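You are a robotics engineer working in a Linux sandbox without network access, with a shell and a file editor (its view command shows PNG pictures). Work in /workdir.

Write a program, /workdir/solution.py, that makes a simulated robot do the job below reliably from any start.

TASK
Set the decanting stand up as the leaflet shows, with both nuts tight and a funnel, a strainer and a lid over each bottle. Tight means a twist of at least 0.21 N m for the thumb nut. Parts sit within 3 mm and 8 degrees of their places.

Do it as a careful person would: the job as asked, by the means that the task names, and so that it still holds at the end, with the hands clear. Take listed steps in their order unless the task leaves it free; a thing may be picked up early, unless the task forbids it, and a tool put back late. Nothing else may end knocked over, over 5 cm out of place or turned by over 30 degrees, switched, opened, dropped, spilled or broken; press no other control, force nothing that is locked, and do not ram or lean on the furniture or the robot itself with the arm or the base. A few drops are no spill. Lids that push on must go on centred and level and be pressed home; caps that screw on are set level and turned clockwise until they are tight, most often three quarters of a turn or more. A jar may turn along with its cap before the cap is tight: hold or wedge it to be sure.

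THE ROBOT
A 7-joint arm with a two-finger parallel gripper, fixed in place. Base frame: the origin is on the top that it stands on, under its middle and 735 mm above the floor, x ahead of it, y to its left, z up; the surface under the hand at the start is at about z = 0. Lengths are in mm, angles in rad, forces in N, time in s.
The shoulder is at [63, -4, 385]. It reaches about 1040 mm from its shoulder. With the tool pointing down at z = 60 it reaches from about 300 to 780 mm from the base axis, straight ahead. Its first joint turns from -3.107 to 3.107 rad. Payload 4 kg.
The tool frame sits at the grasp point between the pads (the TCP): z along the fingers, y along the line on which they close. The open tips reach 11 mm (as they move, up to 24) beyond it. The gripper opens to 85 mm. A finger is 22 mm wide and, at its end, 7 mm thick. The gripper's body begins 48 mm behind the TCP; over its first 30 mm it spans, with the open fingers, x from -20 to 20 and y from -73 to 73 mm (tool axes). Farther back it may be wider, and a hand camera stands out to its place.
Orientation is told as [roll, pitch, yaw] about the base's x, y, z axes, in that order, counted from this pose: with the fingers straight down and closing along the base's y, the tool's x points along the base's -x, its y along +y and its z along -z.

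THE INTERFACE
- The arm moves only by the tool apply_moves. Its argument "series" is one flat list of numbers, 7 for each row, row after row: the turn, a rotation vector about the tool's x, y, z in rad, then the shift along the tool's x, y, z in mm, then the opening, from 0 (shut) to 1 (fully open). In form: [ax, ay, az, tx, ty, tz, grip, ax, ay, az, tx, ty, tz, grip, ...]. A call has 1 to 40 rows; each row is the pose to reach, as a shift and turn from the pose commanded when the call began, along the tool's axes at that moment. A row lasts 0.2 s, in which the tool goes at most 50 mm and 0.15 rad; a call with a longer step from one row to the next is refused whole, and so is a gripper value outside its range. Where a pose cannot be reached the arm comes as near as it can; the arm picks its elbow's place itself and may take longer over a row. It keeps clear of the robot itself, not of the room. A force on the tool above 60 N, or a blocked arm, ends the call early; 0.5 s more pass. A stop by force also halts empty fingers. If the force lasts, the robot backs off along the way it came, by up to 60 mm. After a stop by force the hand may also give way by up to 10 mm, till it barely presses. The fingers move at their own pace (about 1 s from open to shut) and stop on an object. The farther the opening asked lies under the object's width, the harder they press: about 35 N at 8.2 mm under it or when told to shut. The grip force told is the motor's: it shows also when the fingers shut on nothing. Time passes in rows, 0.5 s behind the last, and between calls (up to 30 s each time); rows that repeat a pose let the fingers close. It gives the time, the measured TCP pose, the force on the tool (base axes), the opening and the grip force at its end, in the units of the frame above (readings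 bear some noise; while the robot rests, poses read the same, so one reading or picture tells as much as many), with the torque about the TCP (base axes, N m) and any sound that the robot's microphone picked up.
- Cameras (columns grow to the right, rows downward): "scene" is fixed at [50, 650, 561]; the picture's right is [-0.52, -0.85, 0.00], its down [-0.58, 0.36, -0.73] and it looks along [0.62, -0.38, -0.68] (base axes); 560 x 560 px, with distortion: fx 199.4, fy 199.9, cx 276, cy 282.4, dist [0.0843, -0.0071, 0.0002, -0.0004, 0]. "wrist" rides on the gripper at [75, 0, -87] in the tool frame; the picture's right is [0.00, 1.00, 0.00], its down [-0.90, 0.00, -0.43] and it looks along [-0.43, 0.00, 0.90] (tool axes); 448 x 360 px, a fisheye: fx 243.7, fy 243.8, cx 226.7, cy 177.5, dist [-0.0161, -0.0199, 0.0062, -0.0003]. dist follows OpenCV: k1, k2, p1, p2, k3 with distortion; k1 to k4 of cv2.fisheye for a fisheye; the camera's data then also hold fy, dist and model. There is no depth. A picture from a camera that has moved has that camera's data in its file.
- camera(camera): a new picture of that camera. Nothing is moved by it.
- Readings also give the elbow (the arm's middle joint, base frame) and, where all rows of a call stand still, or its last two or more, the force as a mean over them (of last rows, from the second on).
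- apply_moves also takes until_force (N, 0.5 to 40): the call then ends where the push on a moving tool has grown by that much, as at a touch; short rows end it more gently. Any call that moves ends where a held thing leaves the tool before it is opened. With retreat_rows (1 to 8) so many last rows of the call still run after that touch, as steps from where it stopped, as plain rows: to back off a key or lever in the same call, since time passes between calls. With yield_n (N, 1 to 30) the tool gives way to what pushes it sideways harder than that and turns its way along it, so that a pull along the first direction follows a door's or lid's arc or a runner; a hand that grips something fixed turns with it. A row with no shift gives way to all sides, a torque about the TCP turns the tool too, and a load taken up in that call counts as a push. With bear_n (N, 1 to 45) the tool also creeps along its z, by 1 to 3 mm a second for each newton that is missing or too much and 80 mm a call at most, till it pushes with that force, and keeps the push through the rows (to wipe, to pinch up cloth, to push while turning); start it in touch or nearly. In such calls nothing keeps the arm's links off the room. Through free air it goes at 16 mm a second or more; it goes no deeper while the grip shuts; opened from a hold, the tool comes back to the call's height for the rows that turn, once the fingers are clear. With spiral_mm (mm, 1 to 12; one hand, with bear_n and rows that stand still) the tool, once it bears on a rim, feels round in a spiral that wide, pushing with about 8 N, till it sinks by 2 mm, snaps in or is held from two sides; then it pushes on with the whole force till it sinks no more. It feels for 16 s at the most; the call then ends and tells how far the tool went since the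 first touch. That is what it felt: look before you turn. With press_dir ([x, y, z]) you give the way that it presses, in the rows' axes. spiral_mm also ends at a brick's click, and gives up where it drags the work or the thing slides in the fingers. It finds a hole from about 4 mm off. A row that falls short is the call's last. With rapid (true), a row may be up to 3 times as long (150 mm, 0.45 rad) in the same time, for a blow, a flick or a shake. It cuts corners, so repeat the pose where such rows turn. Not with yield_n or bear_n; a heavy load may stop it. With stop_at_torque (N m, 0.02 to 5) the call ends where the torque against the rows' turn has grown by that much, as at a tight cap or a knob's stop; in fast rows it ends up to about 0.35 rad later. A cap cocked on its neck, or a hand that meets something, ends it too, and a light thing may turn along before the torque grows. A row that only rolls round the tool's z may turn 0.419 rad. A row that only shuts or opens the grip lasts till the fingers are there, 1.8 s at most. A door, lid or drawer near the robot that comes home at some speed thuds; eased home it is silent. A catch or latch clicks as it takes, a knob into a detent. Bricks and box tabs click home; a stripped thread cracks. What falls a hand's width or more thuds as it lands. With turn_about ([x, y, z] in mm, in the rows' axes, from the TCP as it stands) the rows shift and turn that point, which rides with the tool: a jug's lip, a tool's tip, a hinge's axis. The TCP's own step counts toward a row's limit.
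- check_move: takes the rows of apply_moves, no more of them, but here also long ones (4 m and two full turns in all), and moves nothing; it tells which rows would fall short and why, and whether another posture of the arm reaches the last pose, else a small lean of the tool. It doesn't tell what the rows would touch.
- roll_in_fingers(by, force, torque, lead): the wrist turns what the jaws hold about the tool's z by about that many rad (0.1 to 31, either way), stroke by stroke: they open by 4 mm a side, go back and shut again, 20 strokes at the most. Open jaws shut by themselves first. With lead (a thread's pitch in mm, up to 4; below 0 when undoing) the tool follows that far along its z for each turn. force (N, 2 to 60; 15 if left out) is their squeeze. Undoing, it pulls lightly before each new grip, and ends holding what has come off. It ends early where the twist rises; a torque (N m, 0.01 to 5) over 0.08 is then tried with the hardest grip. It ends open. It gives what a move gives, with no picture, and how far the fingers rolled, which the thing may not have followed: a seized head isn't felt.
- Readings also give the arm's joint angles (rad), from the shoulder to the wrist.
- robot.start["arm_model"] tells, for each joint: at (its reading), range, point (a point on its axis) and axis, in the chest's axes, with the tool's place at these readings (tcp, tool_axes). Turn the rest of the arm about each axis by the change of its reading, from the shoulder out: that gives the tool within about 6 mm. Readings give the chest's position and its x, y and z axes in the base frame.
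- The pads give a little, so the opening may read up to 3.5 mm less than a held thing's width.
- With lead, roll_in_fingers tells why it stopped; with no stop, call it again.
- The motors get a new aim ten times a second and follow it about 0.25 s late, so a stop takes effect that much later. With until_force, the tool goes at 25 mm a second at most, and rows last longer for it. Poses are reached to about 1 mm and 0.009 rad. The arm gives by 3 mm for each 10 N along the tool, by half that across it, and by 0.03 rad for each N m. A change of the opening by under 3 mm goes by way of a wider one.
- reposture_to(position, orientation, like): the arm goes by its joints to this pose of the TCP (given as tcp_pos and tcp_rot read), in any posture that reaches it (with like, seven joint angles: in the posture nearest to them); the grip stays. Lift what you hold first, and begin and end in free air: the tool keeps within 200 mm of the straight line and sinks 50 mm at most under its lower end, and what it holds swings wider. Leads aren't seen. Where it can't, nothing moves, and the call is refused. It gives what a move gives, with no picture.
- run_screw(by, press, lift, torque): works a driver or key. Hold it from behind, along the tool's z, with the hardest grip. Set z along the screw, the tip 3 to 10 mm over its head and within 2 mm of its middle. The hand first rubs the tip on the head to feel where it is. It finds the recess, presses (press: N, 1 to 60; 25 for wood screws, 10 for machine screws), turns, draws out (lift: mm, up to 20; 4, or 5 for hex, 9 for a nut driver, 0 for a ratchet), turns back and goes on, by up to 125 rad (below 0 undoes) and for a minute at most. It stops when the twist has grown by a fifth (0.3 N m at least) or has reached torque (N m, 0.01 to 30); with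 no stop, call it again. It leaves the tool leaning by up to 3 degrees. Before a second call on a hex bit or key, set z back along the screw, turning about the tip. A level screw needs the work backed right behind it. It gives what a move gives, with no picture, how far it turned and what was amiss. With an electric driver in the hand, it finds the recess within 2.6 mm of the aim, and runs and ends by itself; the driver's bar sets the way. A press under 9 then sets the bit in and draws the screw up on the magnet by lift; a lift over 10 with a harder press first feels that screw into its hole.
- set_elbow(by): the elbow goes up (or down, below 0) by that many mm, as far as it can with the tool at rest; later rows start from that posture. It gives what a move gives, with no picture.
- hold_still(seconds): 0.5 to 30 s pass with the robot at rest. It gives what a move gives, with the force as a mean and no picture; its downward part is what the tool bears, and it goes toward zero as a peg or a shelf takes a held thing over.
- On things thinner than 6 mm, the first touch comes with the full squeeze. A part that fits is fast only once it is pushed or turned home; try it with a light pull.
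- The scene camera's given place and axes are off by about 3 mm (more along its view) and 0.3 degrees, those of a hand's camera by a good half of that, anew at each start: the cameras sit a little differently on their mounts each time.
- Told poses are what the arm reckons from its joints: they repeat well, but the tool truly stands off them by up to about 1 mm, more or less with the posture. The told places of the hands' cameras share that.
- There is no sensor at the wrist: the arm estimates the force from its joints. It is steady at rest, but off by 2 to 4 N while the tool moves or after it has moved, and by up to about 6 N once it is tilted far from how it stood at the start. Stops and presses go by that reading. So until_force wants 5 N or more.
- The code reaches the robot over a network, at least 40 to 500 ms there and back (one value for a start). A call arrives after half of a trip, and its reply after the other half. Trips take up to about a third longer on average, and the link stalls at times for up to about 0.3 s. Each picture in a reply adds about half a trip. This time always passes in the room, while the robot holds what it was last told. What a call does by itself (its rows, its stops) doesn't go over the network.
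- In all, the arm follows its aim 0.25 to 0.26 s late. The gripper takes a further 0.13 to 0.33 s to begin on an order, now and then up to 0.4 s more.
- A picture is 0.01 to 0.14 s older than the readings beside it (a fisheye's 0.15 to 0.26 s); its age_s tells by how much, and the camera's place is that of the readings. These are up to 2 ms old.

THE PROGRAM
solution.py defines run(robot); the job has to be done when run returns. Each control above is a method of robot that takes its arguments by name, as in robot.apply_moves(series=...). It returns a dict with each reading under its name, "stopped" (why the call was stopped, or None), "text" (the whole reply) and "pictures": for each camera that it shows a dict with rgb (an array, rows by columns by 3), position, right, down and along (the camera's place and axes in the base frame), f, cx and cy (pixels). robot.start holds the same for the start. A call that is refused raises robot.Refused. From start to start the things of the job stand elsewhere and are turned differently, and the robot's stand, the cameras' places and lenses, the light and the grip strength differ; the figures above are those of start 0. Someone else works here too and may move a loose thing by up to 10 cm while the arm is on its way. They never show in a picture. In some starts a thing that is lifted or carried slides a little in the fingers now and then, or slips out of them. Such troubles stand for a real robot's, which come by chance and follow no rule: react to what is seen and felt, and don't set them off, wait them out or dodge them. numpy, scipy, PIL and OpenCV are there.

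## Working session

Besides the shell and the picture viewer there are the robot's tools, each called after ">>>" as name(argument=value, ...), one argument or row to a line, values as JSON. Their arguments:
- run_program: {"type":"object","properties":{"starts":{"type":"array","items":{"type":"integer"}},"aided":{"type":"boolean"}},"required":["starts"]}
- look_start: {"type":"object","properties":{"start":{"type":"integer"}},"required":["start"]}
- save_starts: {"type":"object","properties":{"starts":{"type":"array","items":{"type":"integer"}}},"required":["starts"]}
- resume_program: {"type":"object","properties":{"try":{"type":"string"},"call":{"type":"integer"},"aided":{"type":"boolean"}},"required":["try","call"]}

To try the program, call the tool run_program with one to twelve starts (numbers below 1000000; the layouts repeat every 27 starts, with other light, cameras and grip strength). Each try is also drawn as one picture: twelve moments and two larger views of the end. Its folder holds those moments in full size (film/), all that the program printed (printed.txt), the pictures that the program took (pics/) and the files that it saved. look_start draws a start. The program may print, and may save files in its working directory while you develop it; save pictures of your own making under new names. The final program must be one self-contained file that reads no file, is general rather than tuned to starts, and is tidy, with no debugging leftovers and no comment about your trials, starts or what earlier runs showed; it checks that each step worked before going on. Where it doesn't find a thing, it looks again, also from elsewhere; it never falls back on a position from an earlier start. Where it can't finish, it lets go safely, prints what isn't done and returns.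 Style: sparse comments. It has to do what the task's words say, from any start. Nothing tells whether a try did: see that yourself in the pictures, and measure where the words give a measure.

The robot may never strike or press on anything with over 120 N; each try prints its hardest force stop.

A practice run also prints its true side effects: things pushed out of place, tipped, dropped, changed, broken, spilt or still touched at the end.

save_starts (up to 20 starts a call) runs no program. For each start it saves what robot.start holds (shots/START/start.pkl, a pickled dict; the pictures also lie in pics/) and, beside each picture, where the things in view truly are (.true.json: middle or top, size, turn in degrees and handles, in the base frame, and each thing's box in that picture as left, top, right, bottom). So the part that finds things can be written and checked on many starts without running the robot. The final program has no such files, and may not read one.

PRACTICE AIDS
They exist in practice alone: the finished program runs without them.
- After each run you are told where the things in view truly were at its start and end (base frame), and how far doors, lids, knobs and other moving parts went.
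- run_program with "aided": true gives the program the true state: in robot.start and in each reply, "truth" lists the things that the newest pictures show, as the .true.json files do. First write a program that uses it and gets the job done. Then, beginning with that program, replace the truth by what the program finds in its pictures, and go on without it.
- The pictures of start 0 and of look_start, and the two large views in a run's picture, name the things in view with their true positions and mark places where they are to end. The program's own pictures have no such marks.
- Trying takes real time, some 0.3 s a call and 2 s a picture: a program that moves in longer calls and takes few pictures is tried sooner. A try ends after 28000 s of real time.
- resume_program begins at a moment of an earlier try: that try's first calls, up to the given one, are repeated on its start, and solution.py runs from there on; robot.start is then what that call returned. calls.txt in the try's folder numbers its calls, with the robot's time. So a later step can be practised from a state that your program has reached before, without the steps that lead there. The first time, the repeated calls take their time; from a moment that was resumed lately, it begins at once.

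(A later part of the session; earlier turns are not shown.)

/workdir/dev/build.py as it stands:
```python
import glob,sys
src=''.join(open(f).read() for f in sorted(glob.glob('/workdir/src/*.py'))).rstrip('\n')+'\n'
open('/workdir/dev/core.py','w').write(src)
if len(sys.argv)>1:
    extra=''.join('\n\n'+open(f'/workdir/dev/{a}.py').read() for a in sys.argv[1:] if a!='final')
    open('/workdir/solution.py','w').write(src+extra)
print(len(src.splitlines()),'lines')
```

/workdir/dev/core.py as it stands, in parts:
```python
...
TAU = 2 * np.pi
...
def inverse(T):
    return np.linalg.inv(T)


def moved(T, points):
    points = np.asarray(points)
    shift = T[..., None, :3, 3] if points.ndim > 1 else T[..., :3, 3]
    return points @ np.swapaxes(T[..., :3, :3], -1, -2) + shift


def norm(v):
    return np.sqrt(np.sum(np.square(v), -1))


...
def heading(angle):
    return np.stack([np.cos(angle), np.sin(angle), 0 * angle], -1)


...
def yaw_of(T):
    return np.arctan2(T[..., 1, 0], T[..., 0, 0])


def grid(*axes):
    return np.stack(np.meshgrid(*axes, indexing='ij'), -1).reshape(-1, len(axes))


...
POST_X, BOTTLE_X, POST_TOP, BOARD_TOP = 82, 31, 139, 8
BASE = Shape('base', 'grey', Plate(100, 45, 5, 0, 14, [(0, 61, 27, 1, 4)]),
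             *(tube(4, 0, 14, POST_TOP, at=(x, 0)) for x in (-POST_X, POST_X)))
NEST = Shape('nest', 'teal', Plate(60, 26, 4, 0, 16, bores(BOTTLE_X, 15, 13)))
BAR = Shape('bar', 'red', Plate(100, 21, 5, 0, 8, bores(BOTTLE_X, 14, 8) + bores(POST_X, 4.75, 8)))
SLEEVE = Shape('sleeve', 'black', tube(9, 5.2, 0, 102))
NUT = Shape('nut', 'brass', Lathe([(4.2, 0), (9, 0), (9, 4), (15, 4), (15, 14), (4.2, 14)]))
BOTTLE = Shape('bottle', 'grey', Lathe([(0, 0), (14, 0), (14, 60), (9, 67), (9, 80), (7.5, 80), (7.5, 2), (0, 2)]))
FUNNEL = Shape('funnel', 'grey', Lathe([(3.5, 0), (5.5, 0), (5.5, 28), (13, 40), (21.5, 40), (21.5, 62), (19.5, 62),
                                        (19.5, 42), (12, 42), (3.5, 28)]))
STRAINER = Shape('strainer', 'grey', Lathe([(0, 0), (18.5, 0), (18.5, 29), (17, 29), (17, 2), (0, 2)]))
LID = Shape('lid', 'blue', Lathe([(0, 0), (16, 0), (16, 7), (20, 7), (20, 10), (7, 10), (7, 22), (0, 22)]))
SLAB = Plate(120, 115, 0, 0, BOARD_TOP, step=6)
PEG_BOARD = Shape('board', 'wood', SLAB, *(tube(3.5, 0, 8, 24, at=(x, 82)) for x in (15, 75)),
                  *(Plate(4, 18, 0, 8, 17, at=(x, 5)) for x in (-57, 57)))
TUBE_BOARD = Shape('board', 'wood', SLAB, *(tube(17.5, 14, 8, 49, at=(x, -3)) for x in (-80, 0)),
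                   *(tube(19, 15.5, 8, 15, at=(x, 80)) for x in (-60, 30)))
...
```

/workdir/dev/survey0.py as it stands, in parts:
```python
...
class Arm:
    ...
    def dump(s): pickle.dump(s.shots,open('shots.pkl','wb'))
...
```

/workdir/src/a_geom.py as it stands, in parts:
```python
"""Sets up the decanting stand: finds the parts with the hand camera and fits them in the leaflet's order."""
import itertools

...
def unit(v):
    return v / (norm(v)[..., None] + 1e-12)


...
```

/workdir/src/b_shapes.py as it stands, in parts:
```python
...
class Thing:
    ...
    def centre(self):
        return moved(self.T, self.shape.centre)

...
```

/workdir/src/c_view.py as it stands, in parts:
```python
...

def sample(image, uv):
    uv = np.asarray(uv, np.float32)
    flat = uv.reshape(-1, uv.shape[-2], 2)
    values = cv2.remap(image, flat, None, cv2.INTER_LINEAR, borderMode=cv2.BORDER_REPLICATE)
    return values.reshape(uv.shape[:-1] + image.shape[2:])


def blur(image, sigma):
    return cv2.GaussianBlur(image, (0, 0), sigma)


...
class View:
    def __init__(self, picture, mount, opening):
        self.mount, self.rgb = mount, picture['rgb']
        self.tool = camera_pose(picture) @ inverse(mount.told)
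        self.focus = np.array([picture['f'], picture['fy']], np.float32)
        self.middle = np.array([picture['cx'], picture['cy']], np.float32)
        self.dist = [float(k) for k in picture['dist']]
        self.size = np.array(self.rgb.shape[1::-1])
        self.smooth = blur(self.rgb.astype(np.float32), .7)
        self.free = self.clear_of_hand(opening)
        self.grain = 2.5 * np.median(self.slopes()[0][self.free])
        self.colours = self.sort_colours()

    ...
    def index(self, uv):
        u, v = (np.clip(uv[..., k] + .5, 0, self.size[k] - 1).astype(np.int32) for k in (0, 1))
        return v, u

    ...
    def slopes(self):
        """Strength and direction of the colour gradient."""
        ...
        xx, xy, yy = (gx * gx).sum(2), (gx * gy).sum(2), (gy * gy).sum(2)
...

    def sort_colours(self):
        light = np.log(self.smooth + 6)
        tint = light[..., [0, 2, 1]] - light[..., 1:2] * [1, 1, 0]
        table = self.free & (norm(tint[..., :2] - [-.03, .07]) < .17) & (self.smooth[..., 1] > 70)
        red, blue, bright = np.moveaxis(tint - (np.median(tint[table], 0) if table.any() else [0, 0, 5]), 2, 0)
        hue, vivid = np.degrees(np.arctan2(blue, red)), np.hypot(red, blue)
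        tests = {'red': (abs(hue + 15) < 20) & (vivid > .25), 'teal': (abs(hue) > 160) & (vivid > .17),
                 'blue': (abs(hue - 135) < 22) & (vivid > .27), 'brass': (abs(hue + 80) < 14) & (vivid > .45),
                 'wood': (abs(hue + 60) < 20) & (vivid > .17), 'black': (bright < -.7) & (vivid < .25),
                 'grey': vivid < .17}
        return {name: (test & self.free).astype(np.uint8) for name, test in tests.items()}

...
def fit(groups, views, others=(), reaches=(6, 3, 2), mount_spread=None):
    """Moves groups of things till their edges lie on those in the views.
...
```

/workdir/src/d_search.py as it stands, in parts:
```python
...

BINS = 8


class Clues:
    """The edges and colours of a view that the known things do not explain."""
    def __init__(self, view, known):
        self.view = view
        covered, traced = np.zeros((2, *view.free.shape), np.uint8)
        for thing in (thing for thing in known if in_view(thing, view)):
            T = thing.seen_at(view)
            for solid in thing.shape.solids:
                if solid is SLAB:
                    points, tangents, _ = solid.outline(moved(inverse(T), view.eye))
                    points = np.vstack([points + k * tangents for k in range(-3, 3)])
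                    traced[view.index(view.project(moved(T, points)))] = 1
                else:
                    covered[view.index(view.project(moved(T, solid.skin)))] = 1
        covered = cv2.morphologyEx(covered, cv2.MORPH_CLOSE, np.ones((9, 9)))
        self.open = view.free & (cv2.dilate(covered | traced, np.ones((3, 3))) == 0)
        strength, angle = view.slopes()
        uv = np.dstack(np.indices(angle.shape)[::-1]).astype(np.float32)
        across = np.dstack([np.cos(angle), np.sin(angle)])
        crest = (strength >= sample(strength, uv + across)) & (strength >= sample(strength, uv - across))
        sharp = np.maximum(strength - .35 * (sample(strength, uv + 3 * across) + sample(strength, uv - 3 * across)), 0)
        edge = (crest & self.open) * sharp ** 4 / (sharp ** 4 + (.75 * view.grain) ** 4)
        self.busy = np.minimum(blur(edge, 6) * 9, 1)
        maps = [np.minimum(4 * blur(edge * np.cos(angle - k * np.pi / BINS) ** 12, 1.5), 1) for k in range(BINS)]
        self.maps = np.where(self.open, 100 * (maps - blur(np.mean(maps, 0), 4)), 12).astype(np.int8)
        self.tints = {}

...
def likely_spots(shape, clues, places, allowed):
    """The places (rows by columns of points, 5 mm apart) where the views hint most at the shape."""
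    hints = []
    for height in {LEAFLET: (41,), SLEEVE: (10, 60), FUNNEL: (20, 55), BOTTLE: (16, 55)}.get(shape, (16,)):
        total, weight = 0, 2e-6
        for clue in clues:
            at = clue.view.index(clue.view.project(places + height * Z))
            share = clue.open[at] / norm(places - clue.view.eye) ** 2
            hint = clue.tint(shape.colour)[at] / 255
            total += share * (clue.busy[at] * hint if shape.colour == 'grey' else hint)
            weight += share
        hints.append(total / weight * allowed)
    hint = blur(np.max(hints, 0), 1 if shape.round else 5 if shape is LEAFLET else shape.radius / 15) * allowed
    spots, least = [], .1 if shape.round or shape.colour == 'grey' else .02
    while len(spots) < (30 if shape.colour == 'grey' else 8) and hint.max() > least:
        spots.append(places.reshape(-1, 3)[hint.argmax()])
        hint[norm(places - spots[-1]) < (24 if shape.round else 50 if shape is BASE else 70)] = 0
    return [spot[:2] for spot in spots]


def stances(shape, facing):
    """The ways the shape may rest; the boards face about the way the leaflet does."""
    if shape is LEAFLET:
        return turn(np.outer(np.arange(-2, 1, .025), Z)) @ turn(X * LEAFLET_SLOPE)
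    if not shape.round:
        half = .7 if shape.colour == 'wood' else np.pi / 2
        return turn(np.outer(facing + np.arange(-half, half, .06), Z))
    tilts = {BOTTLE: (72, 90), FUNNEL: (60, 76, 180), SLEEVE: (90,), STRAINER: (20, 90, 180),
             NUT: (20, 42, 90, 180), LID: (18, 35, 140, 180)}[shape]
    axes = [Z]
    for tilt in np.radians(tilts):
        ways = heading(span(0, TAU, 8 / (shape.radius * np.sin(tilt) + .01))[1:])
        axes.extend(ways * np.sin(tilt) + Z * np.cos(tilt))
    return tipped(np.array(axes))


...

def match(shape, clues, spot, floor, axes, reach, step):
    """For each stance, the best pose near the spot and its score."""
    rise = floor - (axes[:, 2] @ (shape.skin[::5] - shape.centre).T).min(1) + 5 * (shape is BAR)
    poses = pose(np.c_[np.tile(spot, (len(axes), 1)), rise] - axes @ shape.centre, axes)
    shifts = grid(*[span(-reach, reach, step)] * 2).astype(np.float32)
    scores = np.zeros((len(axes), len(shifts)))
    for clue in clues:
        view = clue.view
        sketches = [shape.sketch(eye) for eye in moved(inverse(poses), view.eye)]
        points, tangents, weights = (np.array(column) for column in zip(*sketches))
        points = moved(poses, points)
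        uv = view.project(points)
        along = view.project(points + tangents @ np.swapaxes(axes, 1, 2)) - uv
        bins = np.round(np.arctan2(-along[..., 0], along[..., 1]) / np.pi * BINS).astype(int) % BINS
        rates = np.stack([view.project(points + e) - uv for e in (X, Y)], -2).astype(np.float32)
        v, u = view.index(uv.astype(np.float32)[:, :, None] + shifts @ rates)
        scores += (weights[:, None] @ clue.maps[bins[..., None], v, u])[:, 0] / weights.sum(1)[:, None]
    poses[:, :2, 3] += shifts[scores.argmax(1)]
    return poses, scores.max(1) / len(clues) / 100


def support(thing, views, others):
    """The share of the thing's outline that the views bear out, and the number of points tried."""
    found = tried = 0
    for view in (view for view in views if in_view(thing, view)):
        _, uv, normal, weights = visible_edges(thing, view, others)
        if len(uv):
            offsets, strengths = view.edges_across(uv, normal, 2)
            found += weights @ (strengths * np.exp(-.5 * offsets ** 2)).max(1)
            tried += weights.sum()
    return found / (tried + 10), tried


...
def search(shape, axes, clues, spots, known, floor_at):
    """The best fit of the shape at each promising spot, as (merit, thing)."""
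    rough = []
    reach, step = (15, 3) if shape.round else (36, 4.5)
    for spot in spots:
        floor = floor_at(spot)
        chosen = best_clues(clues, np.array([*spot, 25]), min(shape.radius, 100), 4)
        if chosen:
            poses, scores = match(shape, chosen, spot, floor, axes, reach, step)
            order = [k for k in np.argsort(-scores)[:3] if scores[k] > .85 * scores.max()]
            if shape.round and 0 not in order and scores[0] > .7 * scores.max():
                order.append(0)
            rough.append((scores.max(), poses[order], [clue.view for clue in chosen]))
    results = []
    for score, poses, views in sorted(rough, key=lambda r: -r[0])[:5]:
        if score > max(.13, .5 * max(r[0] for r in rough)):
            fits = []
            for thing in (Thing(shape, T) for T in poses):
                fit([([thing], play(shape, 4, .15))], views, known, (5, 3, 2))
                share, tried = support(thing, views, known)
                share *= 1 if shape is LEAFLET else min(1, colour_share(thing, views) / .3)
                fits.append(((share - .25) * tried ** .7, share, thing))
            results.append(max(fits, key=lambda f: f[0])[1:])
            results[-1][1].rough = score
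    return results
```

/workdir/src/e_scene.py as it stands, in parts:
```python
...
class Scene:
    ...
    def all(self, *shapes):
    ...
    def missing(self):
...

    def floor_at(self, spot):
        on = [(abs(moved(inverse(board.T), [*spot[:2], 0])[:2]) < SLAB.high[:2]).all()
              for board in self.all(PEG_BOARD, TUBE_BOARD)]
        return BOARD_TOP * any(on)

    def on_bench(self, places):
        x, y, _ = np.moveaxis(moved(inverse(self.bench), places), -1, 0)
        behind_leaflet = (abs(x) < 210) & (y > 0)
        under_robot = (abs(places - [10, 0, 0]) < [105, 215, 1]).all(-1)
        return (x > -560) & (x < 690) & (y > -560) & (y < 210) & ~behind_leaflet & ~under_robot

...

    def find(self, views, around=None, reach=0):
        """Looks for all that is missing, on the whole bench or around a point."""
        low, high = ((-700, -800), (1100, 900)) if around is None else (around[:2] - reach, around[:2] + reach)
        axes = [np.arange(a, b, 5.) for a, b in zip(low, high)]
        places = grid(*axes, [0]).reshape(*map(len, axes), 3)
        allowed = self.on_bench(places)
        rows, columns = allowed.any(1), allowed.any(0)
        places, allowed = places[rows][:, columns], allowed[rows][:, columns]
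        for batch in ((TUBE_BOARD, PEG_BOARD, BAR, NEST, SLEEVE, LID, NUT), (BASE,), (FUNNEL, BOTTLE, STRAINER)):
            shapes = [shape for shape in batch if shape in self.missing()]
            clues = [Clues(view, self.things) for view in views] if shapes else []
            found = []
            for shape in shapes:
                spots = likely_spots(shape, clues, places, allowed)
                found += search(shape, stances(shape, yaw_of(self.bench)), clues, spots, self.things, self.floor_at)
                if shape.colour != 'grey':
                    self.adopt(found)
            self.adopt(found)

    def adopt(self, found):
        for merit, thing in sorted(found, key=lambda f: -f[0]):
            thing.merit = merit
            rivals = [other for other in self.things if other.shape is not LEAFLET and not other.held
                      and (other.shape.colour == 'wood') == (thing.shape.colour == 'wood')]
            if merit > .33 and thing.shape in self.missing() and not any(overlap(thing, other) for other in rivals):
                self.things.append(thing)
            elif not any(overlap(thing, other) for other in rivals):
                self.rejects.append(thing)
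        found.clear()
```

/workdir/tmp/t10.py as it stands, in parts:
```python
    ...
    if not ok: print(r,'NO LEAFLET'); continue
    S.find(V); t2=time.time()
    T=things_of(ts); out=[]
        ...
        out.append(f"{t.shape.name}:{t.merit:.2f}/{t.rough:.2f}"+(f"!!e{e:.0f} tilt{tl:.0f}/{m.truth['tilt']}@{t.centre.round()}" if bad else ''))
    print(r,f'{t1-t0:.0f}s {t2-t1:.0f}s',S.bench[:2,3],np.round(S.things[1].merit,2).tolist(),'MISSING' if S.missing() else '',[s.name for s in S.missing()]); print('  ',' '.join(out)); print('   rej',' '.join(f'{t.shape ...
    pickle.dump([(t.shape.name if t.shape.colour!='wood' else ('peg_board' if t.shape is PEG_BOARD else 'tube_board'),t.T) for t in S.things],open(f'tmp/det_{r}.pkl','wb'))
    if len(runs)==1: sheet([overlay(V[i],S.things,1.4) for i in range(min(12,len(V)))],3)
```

```bash
cd /workdir && python3 - <<'E'
s=open('src/c_view.py').read()
s=s.replace("'black': (bright < -.7) & (vivid < .25)","'black': (bright < -.5) & (vivid < .3)")
open('src/c_view.py','w').write(s)
s=open('src/d_search.py').read()
s=s.replace("total += share * (clue.busy[at] * hint if shape.colour == 'grey' else hint)","total += share * (clue.busy[at] * hint if plain else hint)")
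s=s.replace("    hints = []\n","    hints, plain = [], shape.colour in ('grey', 'black')\n")
s=s.replace(".1 if shape.round or shape.colour == 'grey' else .02",".07 if shape.round or plain else .02")
s=s.replace("(30 if shape.colour == 'grey' else 8)","(30 if plain else 8)")
s=s.replace("    results = []\n","    results = []\n    DEBUG[shape] = (spots, rough)\n")
s=s.replace("BINS = 8\n","BINS = 8\nDEBUG = {}\n")
open('src/d_search.py','w').write(s)
s=open('tmp/t10.py').read()
s=s.replace("    pickle.dump([(t.shape","""    seen=set()
    for m in T:
        key=(m.shape.name,tuple((m.centre/8).round()))
        if key in seen or any(t.shape is m.shape and norm((m.centre-t.centre)[:2])<15 for t in S.things): continue
        seen.add(key); sp,ro=core.DEBUG[m.shape]; d=[norm(a-m.centre[:2]) for a in sp]
        near=[round(x[0],2) for x in ro if norm((moved(x[1][0],m.shape.centre)-m.centre)[:2])<20]
        print('   LOST',m.shape.name,m.centre,m.truth['tilt'],'seed',np.argmin(d),'of',len(d),round(min(d)),'rough',near,'top',np.round(sorted([x[0] for x in ro])[::-1][:7],2))
    pickle.dump([(t.shape""")
open('tmp/t10.py','w').write(s)
E
python3 dev/build.py; export OPENBLAS_NUM_THREADS=1; (python3 tmp/t10.py $(cd runs; ls -d 009* 010_start1[24]) > tmp/o1.txt 2>&1 &  python3 tmp/t10.py $(cd runs; ls -d 010_start{17,19,2,21,24,26,7,9}) > tmp/o2.txt 2>&1; wait); cat tmp/o1.txt tmp/o2.txt
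```

```text
694 lines
009_start10 2s 27s [500.4 104.6] [[0.86, 0.52], [0.85, 0.5]]  []
   board:0.69/0.42 board:0.52/0.20 bar:0.76/0.43 nest:0.86/0.53 sleeve:0.73/0.56 sleeve:0.72/0.52 lid:0.86/0.52 lid:0.83/0.52 nut:0.79/0.44 nut:0.78/0.41 base:0.60/0.33 strainer:0.70/0.40 funnel:0.70/0.32 funnel:0.66/0.40 bottle:0.66/0.40 bottle:0.63/0.32 strainer:0.60/0.28
   rej bottle:0.49/0.21 bottle:0.46/0.22
009_start13 2s 28s [476.4  217.08] [[0.76, 0.45], [0.76, 0.44]]  []
   board:0.66/0.31 board:0.50/0.20 bar:0.74/0.45 nest:0.85/0.52 sleeve:0.67/0.52 sleeve:0.64/0.54 lid:0.82/0.50 lid:0.74/0.31 nut:0.75/0.38 nut:0.72/0.38 base:0.68/0.28 strainer:0.69/0.43 funnel:0.68/0.21 bottle:0.66/0.34 strainer:0.65/0.34 funnel:0.60/0.30 bottle:0.58/0.27
   rej sleeve:0.46/0.27 bottle:0.55/0.24 bottle:0.51/0.21 bottle:0.34/0.19
009_start15 2s 22s [401.23 486.92] [[0.85, 0.52], [0.85, 0.49]]  []
   board:0.70/0.41 board:0.53/0.30 bar:0.81/0.59 nest:0.92/0.65 sleeve:0.89/0.65 sleeve:0.87/0.62 lid:0.86/0.61 lid:0.83/0.34 nut:0.82/0.44 nut:0.81/0.48 base:0.71/0.47 funnel:0.73/0.43 strainer:0.72/0.46 bottle:0.72/0.22 strainer:0.71/0.39 funnel:0.70/0.40 bottle:0.70/0.37
   rej 
009_start5 2s 20s [284.76 483.05] [[0.9, 0.57], [0.9, 0.56]]  []
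   board:0.73/0.48 board:0.43/0.16!!e15 tilt0/0@[  1. 278.   9.] bar:0.82/0.46 nest:0.88/0.60 sleeve:0.87/0.60 sleeve:0.86/0.68 lid:0.89/0.42 lid:0.85/0.54 nut:0.88/0.28 nut:0.88/0.54 base:0.70/0.40 bottle:0.79/0.27 strainer:0.76/0.33 strainer:0.75/0.34 funnel:0.74/0.39 bottle:0.69/0.25 funnel:0.68/0.37
   rej bottle:0.43/0.19 bottle:0.40/0.21
009_start6 2s 18s [224.95 421.22] [[0.84, 0.51], [0.84, 0.41]] MISSING ['strainer']
   board:0.65/0.36 board:0.39/0.21!!e47 tilt0/0@[-16. 326.  11.] bar:0.75/0.43 nest:0.83/0.54 sleeve:0.69/0.51 sleeve:0.62/0.42 lid:0.84/0.49 lid:0.79/0.52 nut:0.76/0.43 nut:0.70/0.37 base:0.63/0.43 strainer:0.68/0.41 funnel:0.61/0.35 funnel:0.58/0.29 bottle:0.51/0.23 bottle:0.49/0.22!!e245 tilt67/0@[894. 119.  26.]
   rej bar:0.21/0.28 sleeve:0.52/0.28 bottle:0.47/0.23 bottle:0.47/0.23 funnel:0.36/0.18
   LOST bottle [666. 209.  40.] 0 seed 5 of 30 6 rough [np.float64(0.19)] top [0.23 0.23 0.23 0.23 0.22 0.22 0.21]
   LOST strainer [399. 377.  23.] 0 seed 26 of 30 182 rough [] top [0.41 0.32 0.28 0.22 0.21 0.2  0.17]
   LOST board [-15. 280.   4.] 0 seed 6 of 8 50 rough [] top [0.21 0.18 0.11 0.1  0.1  0.09 0.07]
009_start8 1s 20s [327.73 420.51] [[0.91, 0.48], [0.91, 0.47]] MISSING ['funnel']
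   board:0.66/0.37 board:0.37/0.17!!e36 tilt0/0@[ 85. 288.  10.] bar:0.78/0.44 nest:0.88/0.63 sleeve:0.86/0.59 sleeve:0.83/0.61 lid:0.85/0.56 lid:0.83/0.38 nut:0.83/0.51 nut:0.81/0.48 base:0.72/0.31 strainer:0.74/0.32 bottle:0.74/0.44 bottle:0.73/0.31 strainer:0.71/0.41 funnel:0.65/0.36
   rej 
   LOST funnel [602. 369.  26.] 61 seed 7 of 30 103 rough [] top [0.36 0.35 0.18 0.17 0.17 0.16 0.16]
   LOST board [ 81. 252.   4.] 0 seed 6 of 8 54 rough [] top [0.2  0.17 0.16 0.1  0.1  0.09 0.08]
010_start12 2s 20s [364.6  432.46] [[0.9, 0.44], [0.9, 0.37]]  []
   board:0.66/0.37 board:0.35/0.19!!e66 tilt1/0@[133. 346.  12.] bar:0.77/0.51 nest:0.90/0.48 sleeve:0.79/0.59 sleeve:0.79/0.60 lid:0.86/0.57 lid:0.83/0.55 nut:0.80/0.29 nut:0.77/0.32 base:0.67/0.33 strainer:0.69/0.36 strainer:0.68/0.37 funnel:0.68/0.32 bottle:0.61/0.30 bottle:0.61/0.30!!e399 tilt77/90@[1041.  -13.   26.] funnel:0.60/0.32
   rej board:0.32/0.14 sleeve:0.49/0.38 base:0.46/0.21 bottle:0.48/0.26 strainer:0.39/0.32
   LOST bottle [798. 304.  14.] 90 seed 9 of 30 11 rough [np.float64(0.17), np.float64(0.25), np.float64(0.14)] top [0.32 0.3  0.3  0.26 0.25 0.25 0.24]
   LOST board [135. 280.   4.] 0 seed 7 of 8 50 rough [] top [0.19 0.18 0.14 0.13 0.08 0.08 0.08]
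010_start14 2s 22s [377.49 436.29] [[0.85, 0.46], [0.85, 0.45], [0.48, 0.23]]  []
   board:0.70/0.41 board:0.36/0.19!!e65 tilt0/0@[134. 345.  12.] bar:0.73/0.40 nest:0.89/0.42 sleeve:0.76/0.59 sleeve:0.72/0.60 lid:0.84/0.49 lid:0.75/0.42 nut:0.80/0.26!!e3 tilt15/0@[ 74. 491.   8.] nut:0.74/0.31 base:0.72/0.41 strainer:0.74/0.54 bottle:0.73/0.41 strainer:0.72/0.42 bottle:0.71/0.37 funnel:0.69/0.41 funnel:0.66/0.38
   rej bottle:0.51/0.26 bottle:0.44/0.24
   LOST board [135. 280.   4.] 0 seed 7 of 8 56 rough [] top [0.2  0.19 0.12 0.11 0.1  0.09 0.09]
010_start17 1s 30s [495.63 486.91] [[0.86, 0.56], [0.87, 0.55]]  []
   board:0.71/0.41 board:0.47/0.26 bar:0.73/0.52 nest:0.81/0.46 sleeve:0.69/0.55 sleeve:0.67/0.52 lid:0.84/0.47 lid:0.80/0.40 nut:0.74/0.40 nut:0.72/0.42 base:0.66/0.30 strainer:0.76/0.27 funnel:0.74/0.48 funnel:0.73/0.42 strainer:0.72/0.53 bottle:0.65/0.38 bottle:0.63/0.22
   rej sleeve:0.53/0.32 sleeve:0.52/0.34 bottle:0.46/0.25 bottle:0.45/0.22
010_start19 2s 27s [389.75 493.08] [[0.85, 0.47], [0.85, 0.4]]  []
   board:0.64/0.32 board:0.46/0.23 bar:0.67/0.40 nest:0.80/0.61 sleeve:0.62/0.48 sleeve:0.58/0.48 lid:0.79/0.55 lid:0.78/0.51 nut:0.76/0.36 nut:0.71/0.33!!e6 tilt11/0@[272. 231.   6.] base:0.59/0.36 funnel:0.66/0.30 strainer:0.63/0.39!!e2 tilt22/0@[643. 220.  18.] bottle:0.62/0.32 strainer:0.62/0.38 funnel:0.61/0.22 bottle:0.60/0.27
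   rej sleeve:0.47/0.28 bottle:0.56/0.22 bottle:0.50/0.24 bottle:0.49/0.25
010_start2 2s 21s [340.89 468.99] [[0.8, 0.46], [0.8, 0.45]]  []
   board:0.70/0.39 board:0.46/0.18 bar:0.78/0.41 nest:0.83/0.54 sleeve:0.85/0.55 sleeve:0.81/0.59 lid:0.85/0.32 lid:0.74/0.37 nut:0.83/0.38 nut:0.78/0.49 base:0.66/0.41 strainer:0.77/0.38 funnel:0.70/0.42 bottle:0.70/0.43 bottle:0.68/0.34 funnel:0.66/0.36 strainer:0.42/0.21!!e365 tilt2/16@[321. 231.   9.]
   rej 
   LOST strainer [702. 400.  23.] 0 seed 10 of 30 23 rough [np.float64(0.19)] top [0.4  0.38 0.21 0.21 0.2  0.2  0.2 ]
010_start21 2s 20s [277.5 481. ] [[0.84, 0.42], [0.84, 0.33]] MISSING ['bottle']
   board:0.61/0.39 board:0.49/0.24 bar:0.72/0.44 nest:0.83/0.63 sleeve:0.69/0.56 sleeve:0.67/0.58 lid:0.78/0.56 lid:0.75/0.45 nut:0.77/0.46 nut:0.67/0.34 base:0.62/0.31 bottle:0.69/0.41 strainer:0.67/0.46 funnel:0.64/0.36 strainer:0.63/0.26 funnel:0.61/0.34
   rej 
   LOST bottle [690. 179.  40.] 0 seed 4 of 30 10 rough [np.float64(0.19)] top [0.41 0.19 0.19 0.18 0.17 0.17 0.17]
010_start24 3s 22s [240.82 487.35] [[0.71, 0.39], [0.7, 0.35]]  []
   board:0.66/0.41 board:0.43/0.16 bar:0.76/0.43 nest:0.78/0.49 sleeve:0.79/0.62 sleeve:0.71/0.49 lid:0.83/0.54 lid:0.68/0.43 nut:0.76/0.37 nut:0.75/0.40 base:0.66/0.29 strainer:0.71/0.44 strainer:0.69/0.43 bottle:0.67/0.25 funnel:0.67/0.20 bottle:0.66/0.30 funnel:0.62/0.27
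   rej bottle:0.38/0.19
010_start26 2s 24s [481.39 380.77] [[0.87, 0.42], [0.91, 0.42], [0.4, 0.22]] MISSING ['board']
   board:0.66/0.39 bar:0.77/0.38 nest:0.90/0.52 sleeve:0.79/0.50 sleeve:0.78/0.49 lid:0.78/0.49 lid:0.77/0.48 nut:0.79/0.29 nut:0.76/0.37 base:0.66/0.37 strainer:0.71/0.34 funnel:0.69/0.35 bottle:0.68/0.29 funnel:0.67/0.36 strainer:0.66/0.43 bottle:0.61/0.24
   rej board:0.32/0.16 sleeve:0.30/0.28 sleeve:0.23/0.26 bottle:0.45/0.24 bottle:0.43/0.23
   LOST board [185. 230.   4.] 0 seed 6 of 8 50 rough [] top [0.17 0.16 0.12 0.11 0.1  0.09 0.07]
010_start7 2s 24s [328.2  486.46] [[0.89, 0.45], [0.89, 0.33]] MISSING ['lid']
   board:0.68/0.37 board:0.40/0.20!!e11 tilt1/0@[ 94. 349.   8.] bar:0.81/0.28 nest:0.89/0.57 sleeve:0.79/0.52 sleeve:0.78/0.57 lid:0.81/0.48 nut:0.77/0.39 nut:0.72/0.26 base:0.67/0.38 bottle:0.71/0.41 bottle:0.70/0.39 strainer:0.70/0.49 strainer:0.69/0.46 funnel:0.65/0.25 funnel:0.63/0.27
   rej sleeve:0.59/0.43 sleeve:0.49/0.40 bottle:0.43/0.27 bottle:0.41/0.25
   LOST lid [718. 451.  18.] 35 seed 1 of 8 7 rough [np.float64(0.24), np.float64(0.15), np.float64(0.23)] top [0.52 0.48 0.25 0.24 0.23 0.23 0.21]
010_start9 2s 21s [268.01 415.31] [[0.9, 0.44], [0.9, 0.41]]  []
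   board:0.70/0.38 board:0.39/0.20!!e19 tilt2/0@[ 34. 299.  10.] bar:0.77/0.42 nest:0.91/0.49 sleeve:0.83/0.61 sleeve:0.82/0.57 lid:0.83/0.41 lid:0.83/0.42 nut:0.80/0.37 nut:0.77/0.26 base:0.69/0.43 bottle:0.73/0.36 strainer:0.70/0.25 strainer:0.70/0.36 funnel:0.68/0.38 funnel:0.68/0.29 bottle:0.61/0.23
   rej sleeve:0.44/0.32 bottle:0.51/0.20 bottle:0.47/0.21
   LOST board [ 35. 280.   4.] 0 seed 6 of 8 46 rough [np.float64(0.2)] top [0.2  0.15 0.11 0.11 0.1  0.09 0.08]
```

```bash
cd /workdir && python3 - <<'E'
s=open('src/c_view.py').read()
s=s.replace("'wood': (abs(hue + 60) < 20) & (vivid > .17)","'wood': (abs(hue + 40) < 40) & (vivid > .17)")
open('src/c_view.py','w').write(s)
s=open('src/d_search.py').read()
s=s.replace("(24 if shape.round else 50 if shape is BASE else 70)] = 0","(21 if shape.round else 50 if shape is BASE else 70)] = 0")
s=s.replace("""[:5]:
        if score > max(.13, .5 * max(r[0] for r in rough)):""","""[:4]:
        if score > .12:""")
s=s.replace("(30 if plain else 8)","(36 if plain else 6)")
open('src/d_search.py','w').write(s)
s=open('src/e_scene.py').read()
a=s.index("    def floor_at"); b=s.index("    def on_bench")
s=s[:a]+'''    def floor_at(self, spot):
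        ring = np.array([*spot[:2], 0]) + 12 * heading(np.arange(8) * TAU / 8)
        return BOARD_TOP * sum((abs(moved(inverse(board.T), ring)[:, :2]) < SLAB.high[:2]).all(1).mean()
                               for board in self.all(PEG_BOARD, TUBE_BOARD))

'''+s[b:]
s=s.replace("(x > -560) & (x < 690) & (y > -560) & (y < 210)","(x > -560) & (x < 610) & (y > -520) & (y < 195)")
a=s.index("    def find(self"); b=s.index("    def adopt")
s=s[:a]+'''    def find(self, views, shapes, around=None, reach=0, least=.5):
        """Looks for those of the shapes that are missing, on the whole bench or around a point."""
        shapes = [shape for shape in shapes if shape in self.missing()]
        if not shapes:
            return
        low, high = ((-700, -800), (1100, 900)) if around is None else (around[:2] - reach, around[:2] + reach)
        axes = [np.arange(a, b, 5.) for a, b in zip(low, high)]
        places = grid(*axes, [0]).reshape(*map(len, axes), 3)
        allowed = self.on_bench(places)
        rows, columns = allowed.any(1), allowed.any(0)
        places, allowed = places[rows][:, columns], allowed[rows][:, columns]
        clues, found = [Clues(view, self.things) for view in views], []
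        for shape in shapes:
            spots = likely_spots(shape, clues, places, allowed)
            found += search(shape, stances(shape, yaw_of(self.bench)), clues, spots, self.things, self.floor_at)
        self.adopt(found, least)

    def calibrate(self, views):
        groups = [([thing], (3, 3, 1, .01, .01, .03)) for thing in self.all(BAR, NEST, TUBE_BOARD, SLEEVE, BASE)]
        fit(groups, views, self.things, (5, 3, 2), (2, 2, 2, .004, .004, .004))

    def survey(self, views):
        self.find(views, (TUBE_BOARD, PEG_BOARD, BAR, NEST, LID, NUT), least=.4)
        self.calibrate(views)
        self.find(views, (BASE, SLEEVE))
        self.find(views, (FUNNEL, BOTTLE, STRAINER), least=.6)
        self.find(views, set(self.missing()), least=.42)

'''+s[b:]
s=s.replace("def adopt(self, found):","def adopt(self, found, least):").replace("merit > .33","merit > least").replace("        found.clear()\n","")
open('src/e_scene.py','w').write(s)
s=open('tmp/t10.py').read()
s=s.replace("S.find(V)","S.survey(V)").replace("np.round(S.things[1].merit,2).tolist()","V[0].mount.T[:3,3]-V[0].mount.told[:3,3]")
open('tmp/t10.py','w').write(s)
E
cat > tmp/all10.sh <<'E'
cd /workdir; python3 dev/build.py; export OPENBLAS_NUM_THREADS=1; (python3 tmp/t10.py $(cd runs; ls -d 009* 010_start1[24]) > tmp/o1.txt 2>&1 &  python3 tmp/t10.py $(cd runs; ls -d 010_start{17,19,2,21,24,26,7,9}) > tmp/o2.txt 2>&1; wait); cat tmp/o1.txt tmp/o2.txt
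E
bash tmp/all10.sh | sed -E 's/(bar|nest|lid|sleeve|nut):0\.[6-9][0-9]\/0\.[0-9]+ //g'
```

```text
702 lines
009_start10 2s 56s [500.4 104.6] [1.18 1.6  0.07]  []
   board:0.69/0.42 board:0.52/0.28 base:0.61/0.41 strainer:0.70/0.40 funnel:0.69/0.34 funnel:0.67/0.40 bottle:0.66/0.37 bottle:0.62/0.29 strainer:0.61/0.24
   rej sleeve:0.49/0.23
009_start13 2s 35s [476.4  217.08] [ 1.33 -2.86 -0.43]  []
   board:0.66/0.31 board:0.49/0.26 base:0.72/0.39 funnel:0.74/0.26 strainer:0.71/0.32 bottle:0.69/0.38 strainer:0.68/0.45 bottle:0.64/0.32 funnel:0.61/0.30
   rej sleeve:0.45/0.24
009_start15 2s 38s [401.23 486.92] [1.31 0.59 0.71]  []
   board:0.70/0.41 board:0.49/0.31 base:0.72/0.40 funnel:0.73/0.43 strainer:0.72/0.50 bottle:0.70/0.38 funnel:0.70/0.44 bottle:0.67/0.33 strainer:0.74/0.49
   rej sleeve:0.50/0.23 sleeve:0.46/0.21 strainer:0.43/0.22
009_start5 3s 37s [284.76 483.05] [-0.67  0.84  0.38]  []
   board:0.73/0.48 board:0.49/0.29 base:0.70/0.28 bottle:0.79/0.38 strainer:0.75/0.48 strainer:0.75/0.46 funnel:0.74/0.40 bottle:0.69/0.25 funnel:0.67/0.44
   rej sleeve:0.45/0.29
009_start6 3s 48s [224.95 421.22] [-0.94  1.63  0.72] MISSING ['bottle']
   board:0.65/0.36 board:0.45/0.24 base:0.63/0.40 strainer:0.67/0.37 funnel:0.61/0.36 strainer:0.65/0.28 funnel:0.58/0.28 bottle:0.51/0.24
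   rej bar:0.50/0.35 bar:0.37/0.23 nest:0.36/0.19 nest:0.35/0.22 sleeve:0.49/0.27 sleeve:0.43/0.21 bottle:0.51/0.24 bottle:0.50/0.24 bottle:0.50/0.23 bottle:0.43/0.24 funnel:0.36/0.29 funnel:0.36/0.29
   LOST bottle [666. 209.  40.] 0 seed 4 of 36 4 rough [np.float64(0.17), np.float64(0.13), np.float64(0.17)] top [0.24 0.24 0.24 0.23 0.22 0.18 0.17]
009_start8 2s 39s [327.73 420.51] [1.32 0.53 0.13]  []
   board:0.66/0.37 board:0.50/0.27 base:0.71/0.33 bottle:0.75/0.47 strainer:0.74/0.43 bottle:0.73/0.40 strainer:0.70/0.41 funnel:0.64/0.39 funnel:0.74/0.24
   rej bar:0.57/0.34 funnel:0.58/0.17 funnel:0.42/0.13
010_start12 4s 52s [364.6  432.46] [-0.32  0.44  0.45]  []
   board:0.66/0.37 board:0.49/0.26 base:0.68/0.30 strainer:0.68/0.37 funnel:0.68/0.44 strainer:0.67/0.38 bottle:0.63/0.25 funnel:0.61/0.28 bottle:0.50/0.26!!e342 tilt92/90@[922. 623.  14.]
   rej bar:0.56/0.25 sleeve:0.56/0.48 sleeve:0.50/0.37 funnel:0.60/0.32 funnel:0.60/0.31 bottle:0.48/0.26 bottle:0.48/0.26 bottle:0.43/0.27 bottle:0.43/0.27
   LOST bottle [798. 304.  14.] 90 seed 4 of 36 6 rough [np.float64(0.17), np.float64(0.25), np.float64(0.26)] top [0.27 0.26 0.26 0.26 0.26 0.25 0.23]
010_start14 2s 47s [377.49 436.29] [0.08 2.35 1.1 ]  []
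   board:0.70/0.41 board:0.50/0.28 base:0.75/0.50 bottle:0.75/0.40 strainer:0.75/0.51 bottle:0.72/0.38 strainer:0.72/0.44 funnel:0.69/0.42 funnel:0.66/0.37 nut:0.78/0.31
   rej sleeve:0.47/0.26 sleeve:0.46/0.26
010_start17 1s 55s [495.63 486.91] [-0.34  0.41 -0.02]  []
   board:0.71/0.41 board:0.45/0.26 base:0.69/0.24 strainer:0.78/0.27 funnel:0.76/0.48 funnel:0.75/0.46 strainer:0.74/0.52 bottle:0.72/0.35 bottle:0.65/0.24
   rej sleeve:0.48/0.28 sleeve:0.47/0.25 strainer:0.39/0.25 bottle:0.46/0.30 bottle:0.46/0.32 bottle:0.45/0.23
010_start19 2s 39s [389.75 493.08] [ 0.97  3.06 -1.02]  []
   nut:0.71/0.37!!e6 tilt12/0@[273. 231.   6.] board:0.64/0.32 board:0.46/0.24 base:0.69/0.37 strainer:0.71/0.42 strainer:0.69/0.37 bottle:0.68/0.33 funnel:0.66/0.30 funnel:0.64/0.39 bottle:0.60/0.28
   rej sleeve:0.50/0.28 sleeve:0.46/0.23 bottle:0.60/0.28 bottle:0.46/0.28
010_start2 2s 35s [340.89 468.99] [0.06 1.39 0.73]  []
   board:0.70/0.39 board:0.50/0.32 base:0.68/0.41 strainer:0.77/0.42 strainer:0.74/0.25 funnel:0.72/0.43 bottle:0.71/0.45 bottle:0.71/0.35 funnel:0.67/0.40 lid:0.80/0.46
   rej nest:0.33/0.19
010_start21 2s 48s [277.5 481. ] [-0.27  0.78  2.15]  []
   board:0.61/0.39 board:0.47/0.31 base:0.64/0.29 bottle:0.69/0.46 strainer:0.66/0.23 funnel:0.65/0.38 strainer:0.64/0.41!!e1 tilt10/0@[567. 365.  19.] funnel:0.62/0.33 bottle:0.53/0.17
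   rej bar:0.40/0.19 sleeve:0.38/0.22 bottle:0.53/0.17 bottle:0.52/0.21 bottle:0.46/0.14 bottle:0.44/0.15 bottle:0.43/0.16
010_start24 4s 41s [240.82 487.35] [-0.74  0.61  2.27]  []
   board:0.66/0.41 board:0.42/0.26 base:0.66/0.38 strainer:0.72/0.41 strainer:0.69/0.40 bottle:0.68/0.26 funnel:0.67/0.37 funnel:0.60/0.33 bottle:0.67/0.24
   rej sleeve:0.50/0.24 sleeve:0.22/0.27 bottle:0.60/0.26 bottle:0.48/0.22 bottle:0.34/0.19
010_start26 2s 39s [481.39 380.77] [ 2.57 -0.82 -0.22]  []
   board:0.66/0.39 board:0.48/0.26 base:0.67/0.41 strainer:0.72/0.39 funnel:0.69/0.38 bottle:0.67/0.30 funnel:0.67/0.37 strainer:0.67/0.43 bottle:0.45/0.24!!e729 tilt75/0@[1094.  -89.   25.]
   rej sleeve:0.51/0.25 bottle:0.45/0.24 bottle:0.40/0.25 bottle:0.39/0.25
   LOST bottle [491. 342.  40.] 0 seed 0 of 36 5 rough [np.float64(0.22), np.float64(0.21), np.float64(0.21), np.float64(0.21)] top [0.25 0.25 0.24 0.23 0.23 0.23 0.22]
010_start7 4s 45s [328.2  486.46] [ 2.02  0.17 -0.42]  []
   nut:0.70/0.36!!e1 tilt13/0@[ -3. 401.  11.] board:0.68/0.37 board:0.49/0.31 base:0.67/0.40 bottle:0.71/0.43 strainer:0.70/0.49 bottle:0.70/0.37 strainer:0.70/0.49 funnel:0.67/0.34 funnel:0.62/0.37
   rej sleeve:0.59/0.45 sleeve:0.49/0.41
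010_start9 3s 46s [268.01 415.31] [ 2.9   0.81 -1.36]  []
   board:0.70/0.38 board:0.52/0.28 base:0.70/0.42 bottle:0.74/0.37 strainer:0.74/0.46 strainer:0.72/0.40 funnel:0.69/0.41 funnel:0.68/0.37 bottle:0.64/0.29
   rej bar:0.51/0.31 nest:0.33/0.21 sleeve:0.41/0.34
```

```bash
cd /workdir && python3 - <<'E'
s=open('src/d_search.py').read()
a=s.index("        strength, angle = view.slopes()"); b=s.index("        self.tints = {}")
s=s[:a]+"""        edge, maps = view.edge_maps
        self.busy = np.minimum(blur(edge * self.open.astype(np.float32), 6) * .09, 1)
        self.maps = np.where(self.open, maps, np.int8(12))
"""+s[b:]
s=s.replace("BINS = 8\nDEBUG","DEBUG")
s=s.replace("cv2.dilate(covered | traced, np.ones((3, 3)))","cv2.dilate(covered | traced, np.ones((5, 5)))")
s=s.replace("""        scores += (weights[:, None] @ clue.maps[bins[..., None], v, u])[:, 0] / weights.sum(1)[:, None]
""","""        tally = side_weights(uv, unit(along[..., ::-1] * [1, -1]), weights).astype(np.float32) @ clue.maps[bins[..., None], v, u]
        scores += (tally[:, 0] - .6 * np.hypot(tally[:, 1], tally[:, 2])) / weights.sum(1)[:, None]
""")
s=s.replace("def match(","""def side_weights(uv, normal, weights):
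    \"\"\"Weights that sum a score over an outline, and two that tell how one-sided it is.\"\"\"
    out = normal * np.sign(np.sum(normal * (uv - uv.mean(-2, keepdims=True)), -1, keepdims=True))
    out = out - (weights[..., None, :] @ out) / (weights.sum(-1)[..., None, None] + 1e-9)
    return np.stack([weights, weights * out[..., 0], weights * out[..., 1]], -2)


def match(""")
s=s.replace("""            found += weights @ (strengths * np.exp(-.5 * offsets ** 2)).max(1)
""","""            tally = side_weights(uv, normal, weights) @ (strengths * np.exp(-.5 * offsets ** 2)).max(1)
            found += tally[0] - .6 * norm(tally[1:])
""")
s=s.replace("(36 if plain else 6)","(12 if shape is BASE else 30 if plain else 6)")
s=s.replace("else (36, 4.5)","else (35, 5)").replace("np.arange(-half, half, .06)","np.arange(-half, half, .07)")
s=s.replace("if score > .12:","if score > .09:")
open('src/d_search.py','w').write(s)
s=open('src/c_view.py').read()
s=s.replace("def sample(image","BINS = 8\n\n\ndef sample(image")
s=s.replace("""    def sort_colours(self):""","""    @functools.cached_property
    def edge_maps(self):
        \"\"\"The sharp edges, and for each direction how near such an edge each pixel is (both in percent).\"\"\"
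        strength, angle = self.slopes()
        uv = np.dstack(np.indices(angle.shape)[::-1]).astype(np.float32)
        beside = {k: sample(strength, uv + k * np.dstack([np.cos(angle), np.sin(angle)])) for k in (-3, -1, 1, 3)}
        crest = self.free & (strength >= beside[1]) & (strength >= beside[-1])
        sharp = np.maximum(strength - .35 * (beside[3] + beside[-3]), 0) ** 4
        edge = 100 * crest.astype(np.float32) * sharp / (sharp + (.75 * self.grain) ** 4)
        maps = [np.minimum(4 * blur(edge * np.exp(3 * np.cos(2 * angle - k * TAU / BINS) - 3), 1.5), 100) for k in range(BINS)]
        return edge.astype(np.uint8), (maps - blur(np.mean(maps, 0), 4)).astype(np.int8)

    def sort_colours(self):""")
s=s.replace("self.grain = 2.5 * np.median(self.slopes()[0][self.free])","self.grain = 2.5 * float(np.median(self.slopes()[0][self.free]))")
open('src/c_view.py','w').write(s)
s=open('src/a_geom.py').read()
s=s.replace("import itertools","import functools\nimport itertools")
open('src/a_geom.py','w').write(s)
s=open('src/e_scene.py').read()
s=s.replace("reach=0, least=.5):","reach=0, least=.45, upright=False):")
s=s.replace("            found += search(shape, stances(shape, yaw_of(self.bench)), clues,","            axes = stances(shape, yaw_of(self.bench))[:1 if upright else None]\n            found += search(shape, axes, clues,")
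a=s.index("    def survey"); b=s.index("    def adopt")
s=s[:a]+'''    def survey(self, views):
        self.find(views, (TUBE_BOARD, PEG_BOARD, BAR, NEST, LID, NUT), least=.35)
        self.calibrate(views)
        self.find(views, (SLEEVE, FUNNEL, BOTTLE, STRAINER), least=.55, upright=True)
        self.find(views, (BASE,))
        self.find(views, set(self.missing()), least=.5)
        self.find(views, set(self.missing()), least=.4)

'''+s[b:]
s=s.replace("(x > -560) & (x < 610) & (y > -520) & (y < 195)","(x > -560) & (x < 590) & (y > -520) & (y < 185)")
open('src/e_scene.py','w').write(s)
E
bash tmp/all10.sh | sed -E 's/(bar|nest|lid|sleeve|nut):0\.[6-9][0-9]\/0\.[0-9]+ //g'
```

```text
722 lines
009_start10 2s 22s [500.38 104.6 ] [1.18 1.61 0.07]  []
   board:0.68/0.32 board:0.51/0.23 strainer:0.68/0.36 bottle:0.65/0.40 funnel:0.64/0.34 bottle:0.60/0.25 base:0.57/0.36 funnel:0.65/0.34 strainer:0.58/0.27
   rej bar:0.39/0.18 funnel:0.37/0.16
009_start13 2s 20s [476.51 217.  ] [ 1.34 -2.87 -0.42]  []
   board:0.65/0.33 board:0.45/0.19 strainer:0.67/0.28 bottle:0.66/0.36 strainer:0.65/0.22 bottle:0.60/0.26 funnel:0.57/0.27 base:0.68/0.23 funnel:0.72/0.19
   rej bottle:0.38/0.11 bottle:0.32/0.11 sleeve:0.30/0.10 funnel:0.26/0.20 funnel:0.22/0.19
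009_start15 1s 28s [401.19 486.87] [1.32 0.57 0.71]  []
   board:0.69/0.38 board:0.45/0.30 funnel:0.70/0.41 strainer:0.69/0.44 funnel:0.67/0.41 base:0.68/0.39 strainer:0.70/0.18 bottle:0.70/0.30 bottle:0.62/0.27
   rej sleeve:0.24/0.10
009_start5 3s 25s [284.76 483.04] [-0.67  0.83  0.39]  []
   board:0.72/0.38 board:0.47/0.25 bottle:0.77/0.32 strainer:0.73/0.46 strainer:0.71/0.45 funnel:0.70/0.38 funnel:0.65/0.41 base:0.68/0.26 bottle:0.67/0.20
   rej bottle:0.43/0.15
009_start6 2s 26s [224.91 421.23] [-0.93  1.64  0.72]  []
   nut:0.74/0.40!!e1 tilt11/0@[145. 266.   7.] board:0.62/0.36 board:0.42/0.20 strainer:0.64/0.31 funnel:0.58/0.31 base:0.60/0.31 strainer:0.58/0.18 funnel:0.54/0.23 bottle:0.53/0.16 bottle:0.46/0.16
   rej bar:0.48/0.26 nest:0.28/0.14 funnel:0.53/0.24 bottle:0.53/0.11 bottle:0.52/0.15 bottle:0.33/0.10 bottle:0.27/0.10 bottle:0.46/0.16 bottle:0.43/0.17 bottle:0.41/0.17 strainer:0.40/0.17 bottle:0.44/0.14
009_start8 2s 26s [327.68 420.5 ] [1.31 0.54 0.12]  []
   board:0.63/0.29 board:0.47/0.22 bottle:0.73/0.44 strainer:0.73/0.38 bottle:0.72/0.36 strainer:0.68/0.37 funnel:0.61/0.33 base:0.69/0.36 funnel:0.71/0.19
   rej bar:0.54/0.26 bar:0.37/0.18 sleeve:0.33/0.14 funnel:0.40/0.13 funnel:0.32/0.13
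010_start12 3s 27s [364.59 432.46] [-0.32  0.45  0.47]  []
   board:0.64/0.30 board:0.45/0.23 funnel:0.67/0.37 strainer:0.67/0.30 bottle:0.61/0.23 funnel:0.56/0.27 base:0.61/0.20 strainer:0.65/0.24 bottle:0.53/0.22!!e330 tilt91/90@[723. 626.  13.]
   rej bar:0.53/0.20 strainer:0.39/0.17 bottle:0.31/0.14 sleeve:0.28/0.12 bottle:0.48/0.20 bottle:0.45/0.22 bottle:0.43/0.22 bottle:0.43/0.23 strainer:0.32/0.22 strainer:0.30/0.20 bottle:0.45/0.22 bottle:0.43/0.22 bottle:0.43/0.23
   LOST bottle [798. 304.  14.] 90 seed 1 of 30 6 rough [np.float64(0.1), np.float64(0.17), np.float64(0.17), np.float64(0.15)] top [0.23 0.22 0.22 0.22 0.2  0.18 0.17]
010_start14 2s 16s [377.57 436.32] [0.1  2.36 1.13]  []
   board:0.69/0.44 board:0.47/0.24 strainer:0.73/0.46 bottle:0.71/0.40 strainer:0.69/0.41 funnel:0.66/0.39 funnel:0.63/0.33 base:0.72/0.33 bottle:0.70/0.31
   rej sleeve:0.44/0.12 sleeve:0.34/0.11 bottle:0.50/0.14 bottle:0.46/0.14 bottle:0.40/0.14
010_start17 1s 21s [493.16 484.41] [-0.35  0.43 -0.02]  []
   board:0.70/0.38 board:0.42/0.21 strainer:0.76/0.16 funnel:0.74/0.31 funnel:0.73/0.39 strainer:0.72/0.47 bottle:0.70/0.32 base:0.64/0.31 bottle:0.59/0.22
   rej bottle:0.33/0.13 bottle:0.33/0.12 bottle:0.44/0.26 bottle:0.42/0.25 bottle:0.42/0.26
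010_start19 2s 22s [389.71 493.1 ] [ 0.99  3.06 -1.  ]  []
   board:0.62/0.35 board:0.44/0.20 bottle:0.66/0.33 funnel:0.62/0.25 funnel:0.62/0.35 base:0.67/0.42 strainer:0.67/0.29 strainer:0.65/0.36 bottle:0.53/0.22
   rej strainer:0.37/0.17 bottle:0.32/0.10 bottle:0.45/0.21 bottle:0.44/0.22
010_start2 2s 25s [340.87 468.99] [0.06 1.39 0.73]  []
   board:0.68/0.36 board:0.49/0.23 strainer:0.74/0.23 bottle:0.69/0.42 funnel:0.69/0.39 bottle:0.68/0.33 funnel:0.66/0.36 base:0.66/0.26 strainer:0.71/0.36
   rej sleeve:0.42/0.11 sleeve:0.39/0.11
010_start21 2s 31s [277.4  480.97] [-0.27  0.77  2.14]  []
   board:0.60/0.32 board:0.44/0.25 bottle:0.65/0.45 funnel:0.62/0.32 strainer:0.59/0.37!!e1 tilt10/0@[567. 365.  19.] funnel:0.59/0.31 base:0.61/0.27 strainer:0.61/0.19 bottle:0.49/0.14
   rej bar:0.35/0.15 bottle:0.49/0.14 strainer:0.40/0.16 bottle:0.34/0.10 bottle:0.49/0.14 bottle:0.48/0.18 bottle:0.43/0.12 bottle:0.36/0.12 bottle:0.43/0.12 bottle:0.36/0.12
010_start24 2s 18s [246.2 485.7] [-0.74  0.61  2.26]  []
   board:0.64/0.34 lid:0.62/0.38!!e4 tilt17/0@[739. 400.  15.] board:0.40/0.27 strainer:0.70/0.38 strainer:0.66/0.36 funnel:0.63/0.32 funnel:0.58/0.29 base:0.62/0.26 bottle:0.64/0.20 bottle:0.61/0.19
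   rej bar:0.38/0.13 bottle:0.31/0.10 bottle:0.31/0.11 bottle:0.40/0.17
010_start26 3s 22s [481.4  380.76] [ 2.58 -0.83 -0.23]  []
   board:0.64/0.35 board:0.46/0.22 strainer:0.70/0.36 funnel:0.65/0.31 bottle:0.65/0.34 funnel:0.64/0.30 strainer:0.63/0.41 bottle:0.59/0.19 base:0.63/0.25
   rej bottle:0.37/0.13 sleeve:0.25/0.13
010_start7 3s 18s [328.1  486.44] [ 2.04  0.17 -0.39]  []
   board:0.67/0.35 board:0.45/0.25 strainer:0.68/0.47 bottle:0.68/0.32 bottle:0.68/0.40 strainer:0.67/0.42 funnel:0.64/0.28 funnel:0.60/0.33 base:0.63/0.42
   rej 
010_start9 2s 17s [268.02 415.31] [ 2.91  0.8  -1.35]  []
   board:0.69/0.37 board:0.50/0.22 bottle:0.72/0.21 strainer:0.72/0.43 strainer:0.69/0.21 funnel:0.67/0.37 funnel:0.64/0.32 base:0.66/0.22 bottle:0.61/0.23
   rej bar:0.49/0.27 bottle:0.31/0.12 bottle:0.30/0.14 bottle:0.36/0.15
```

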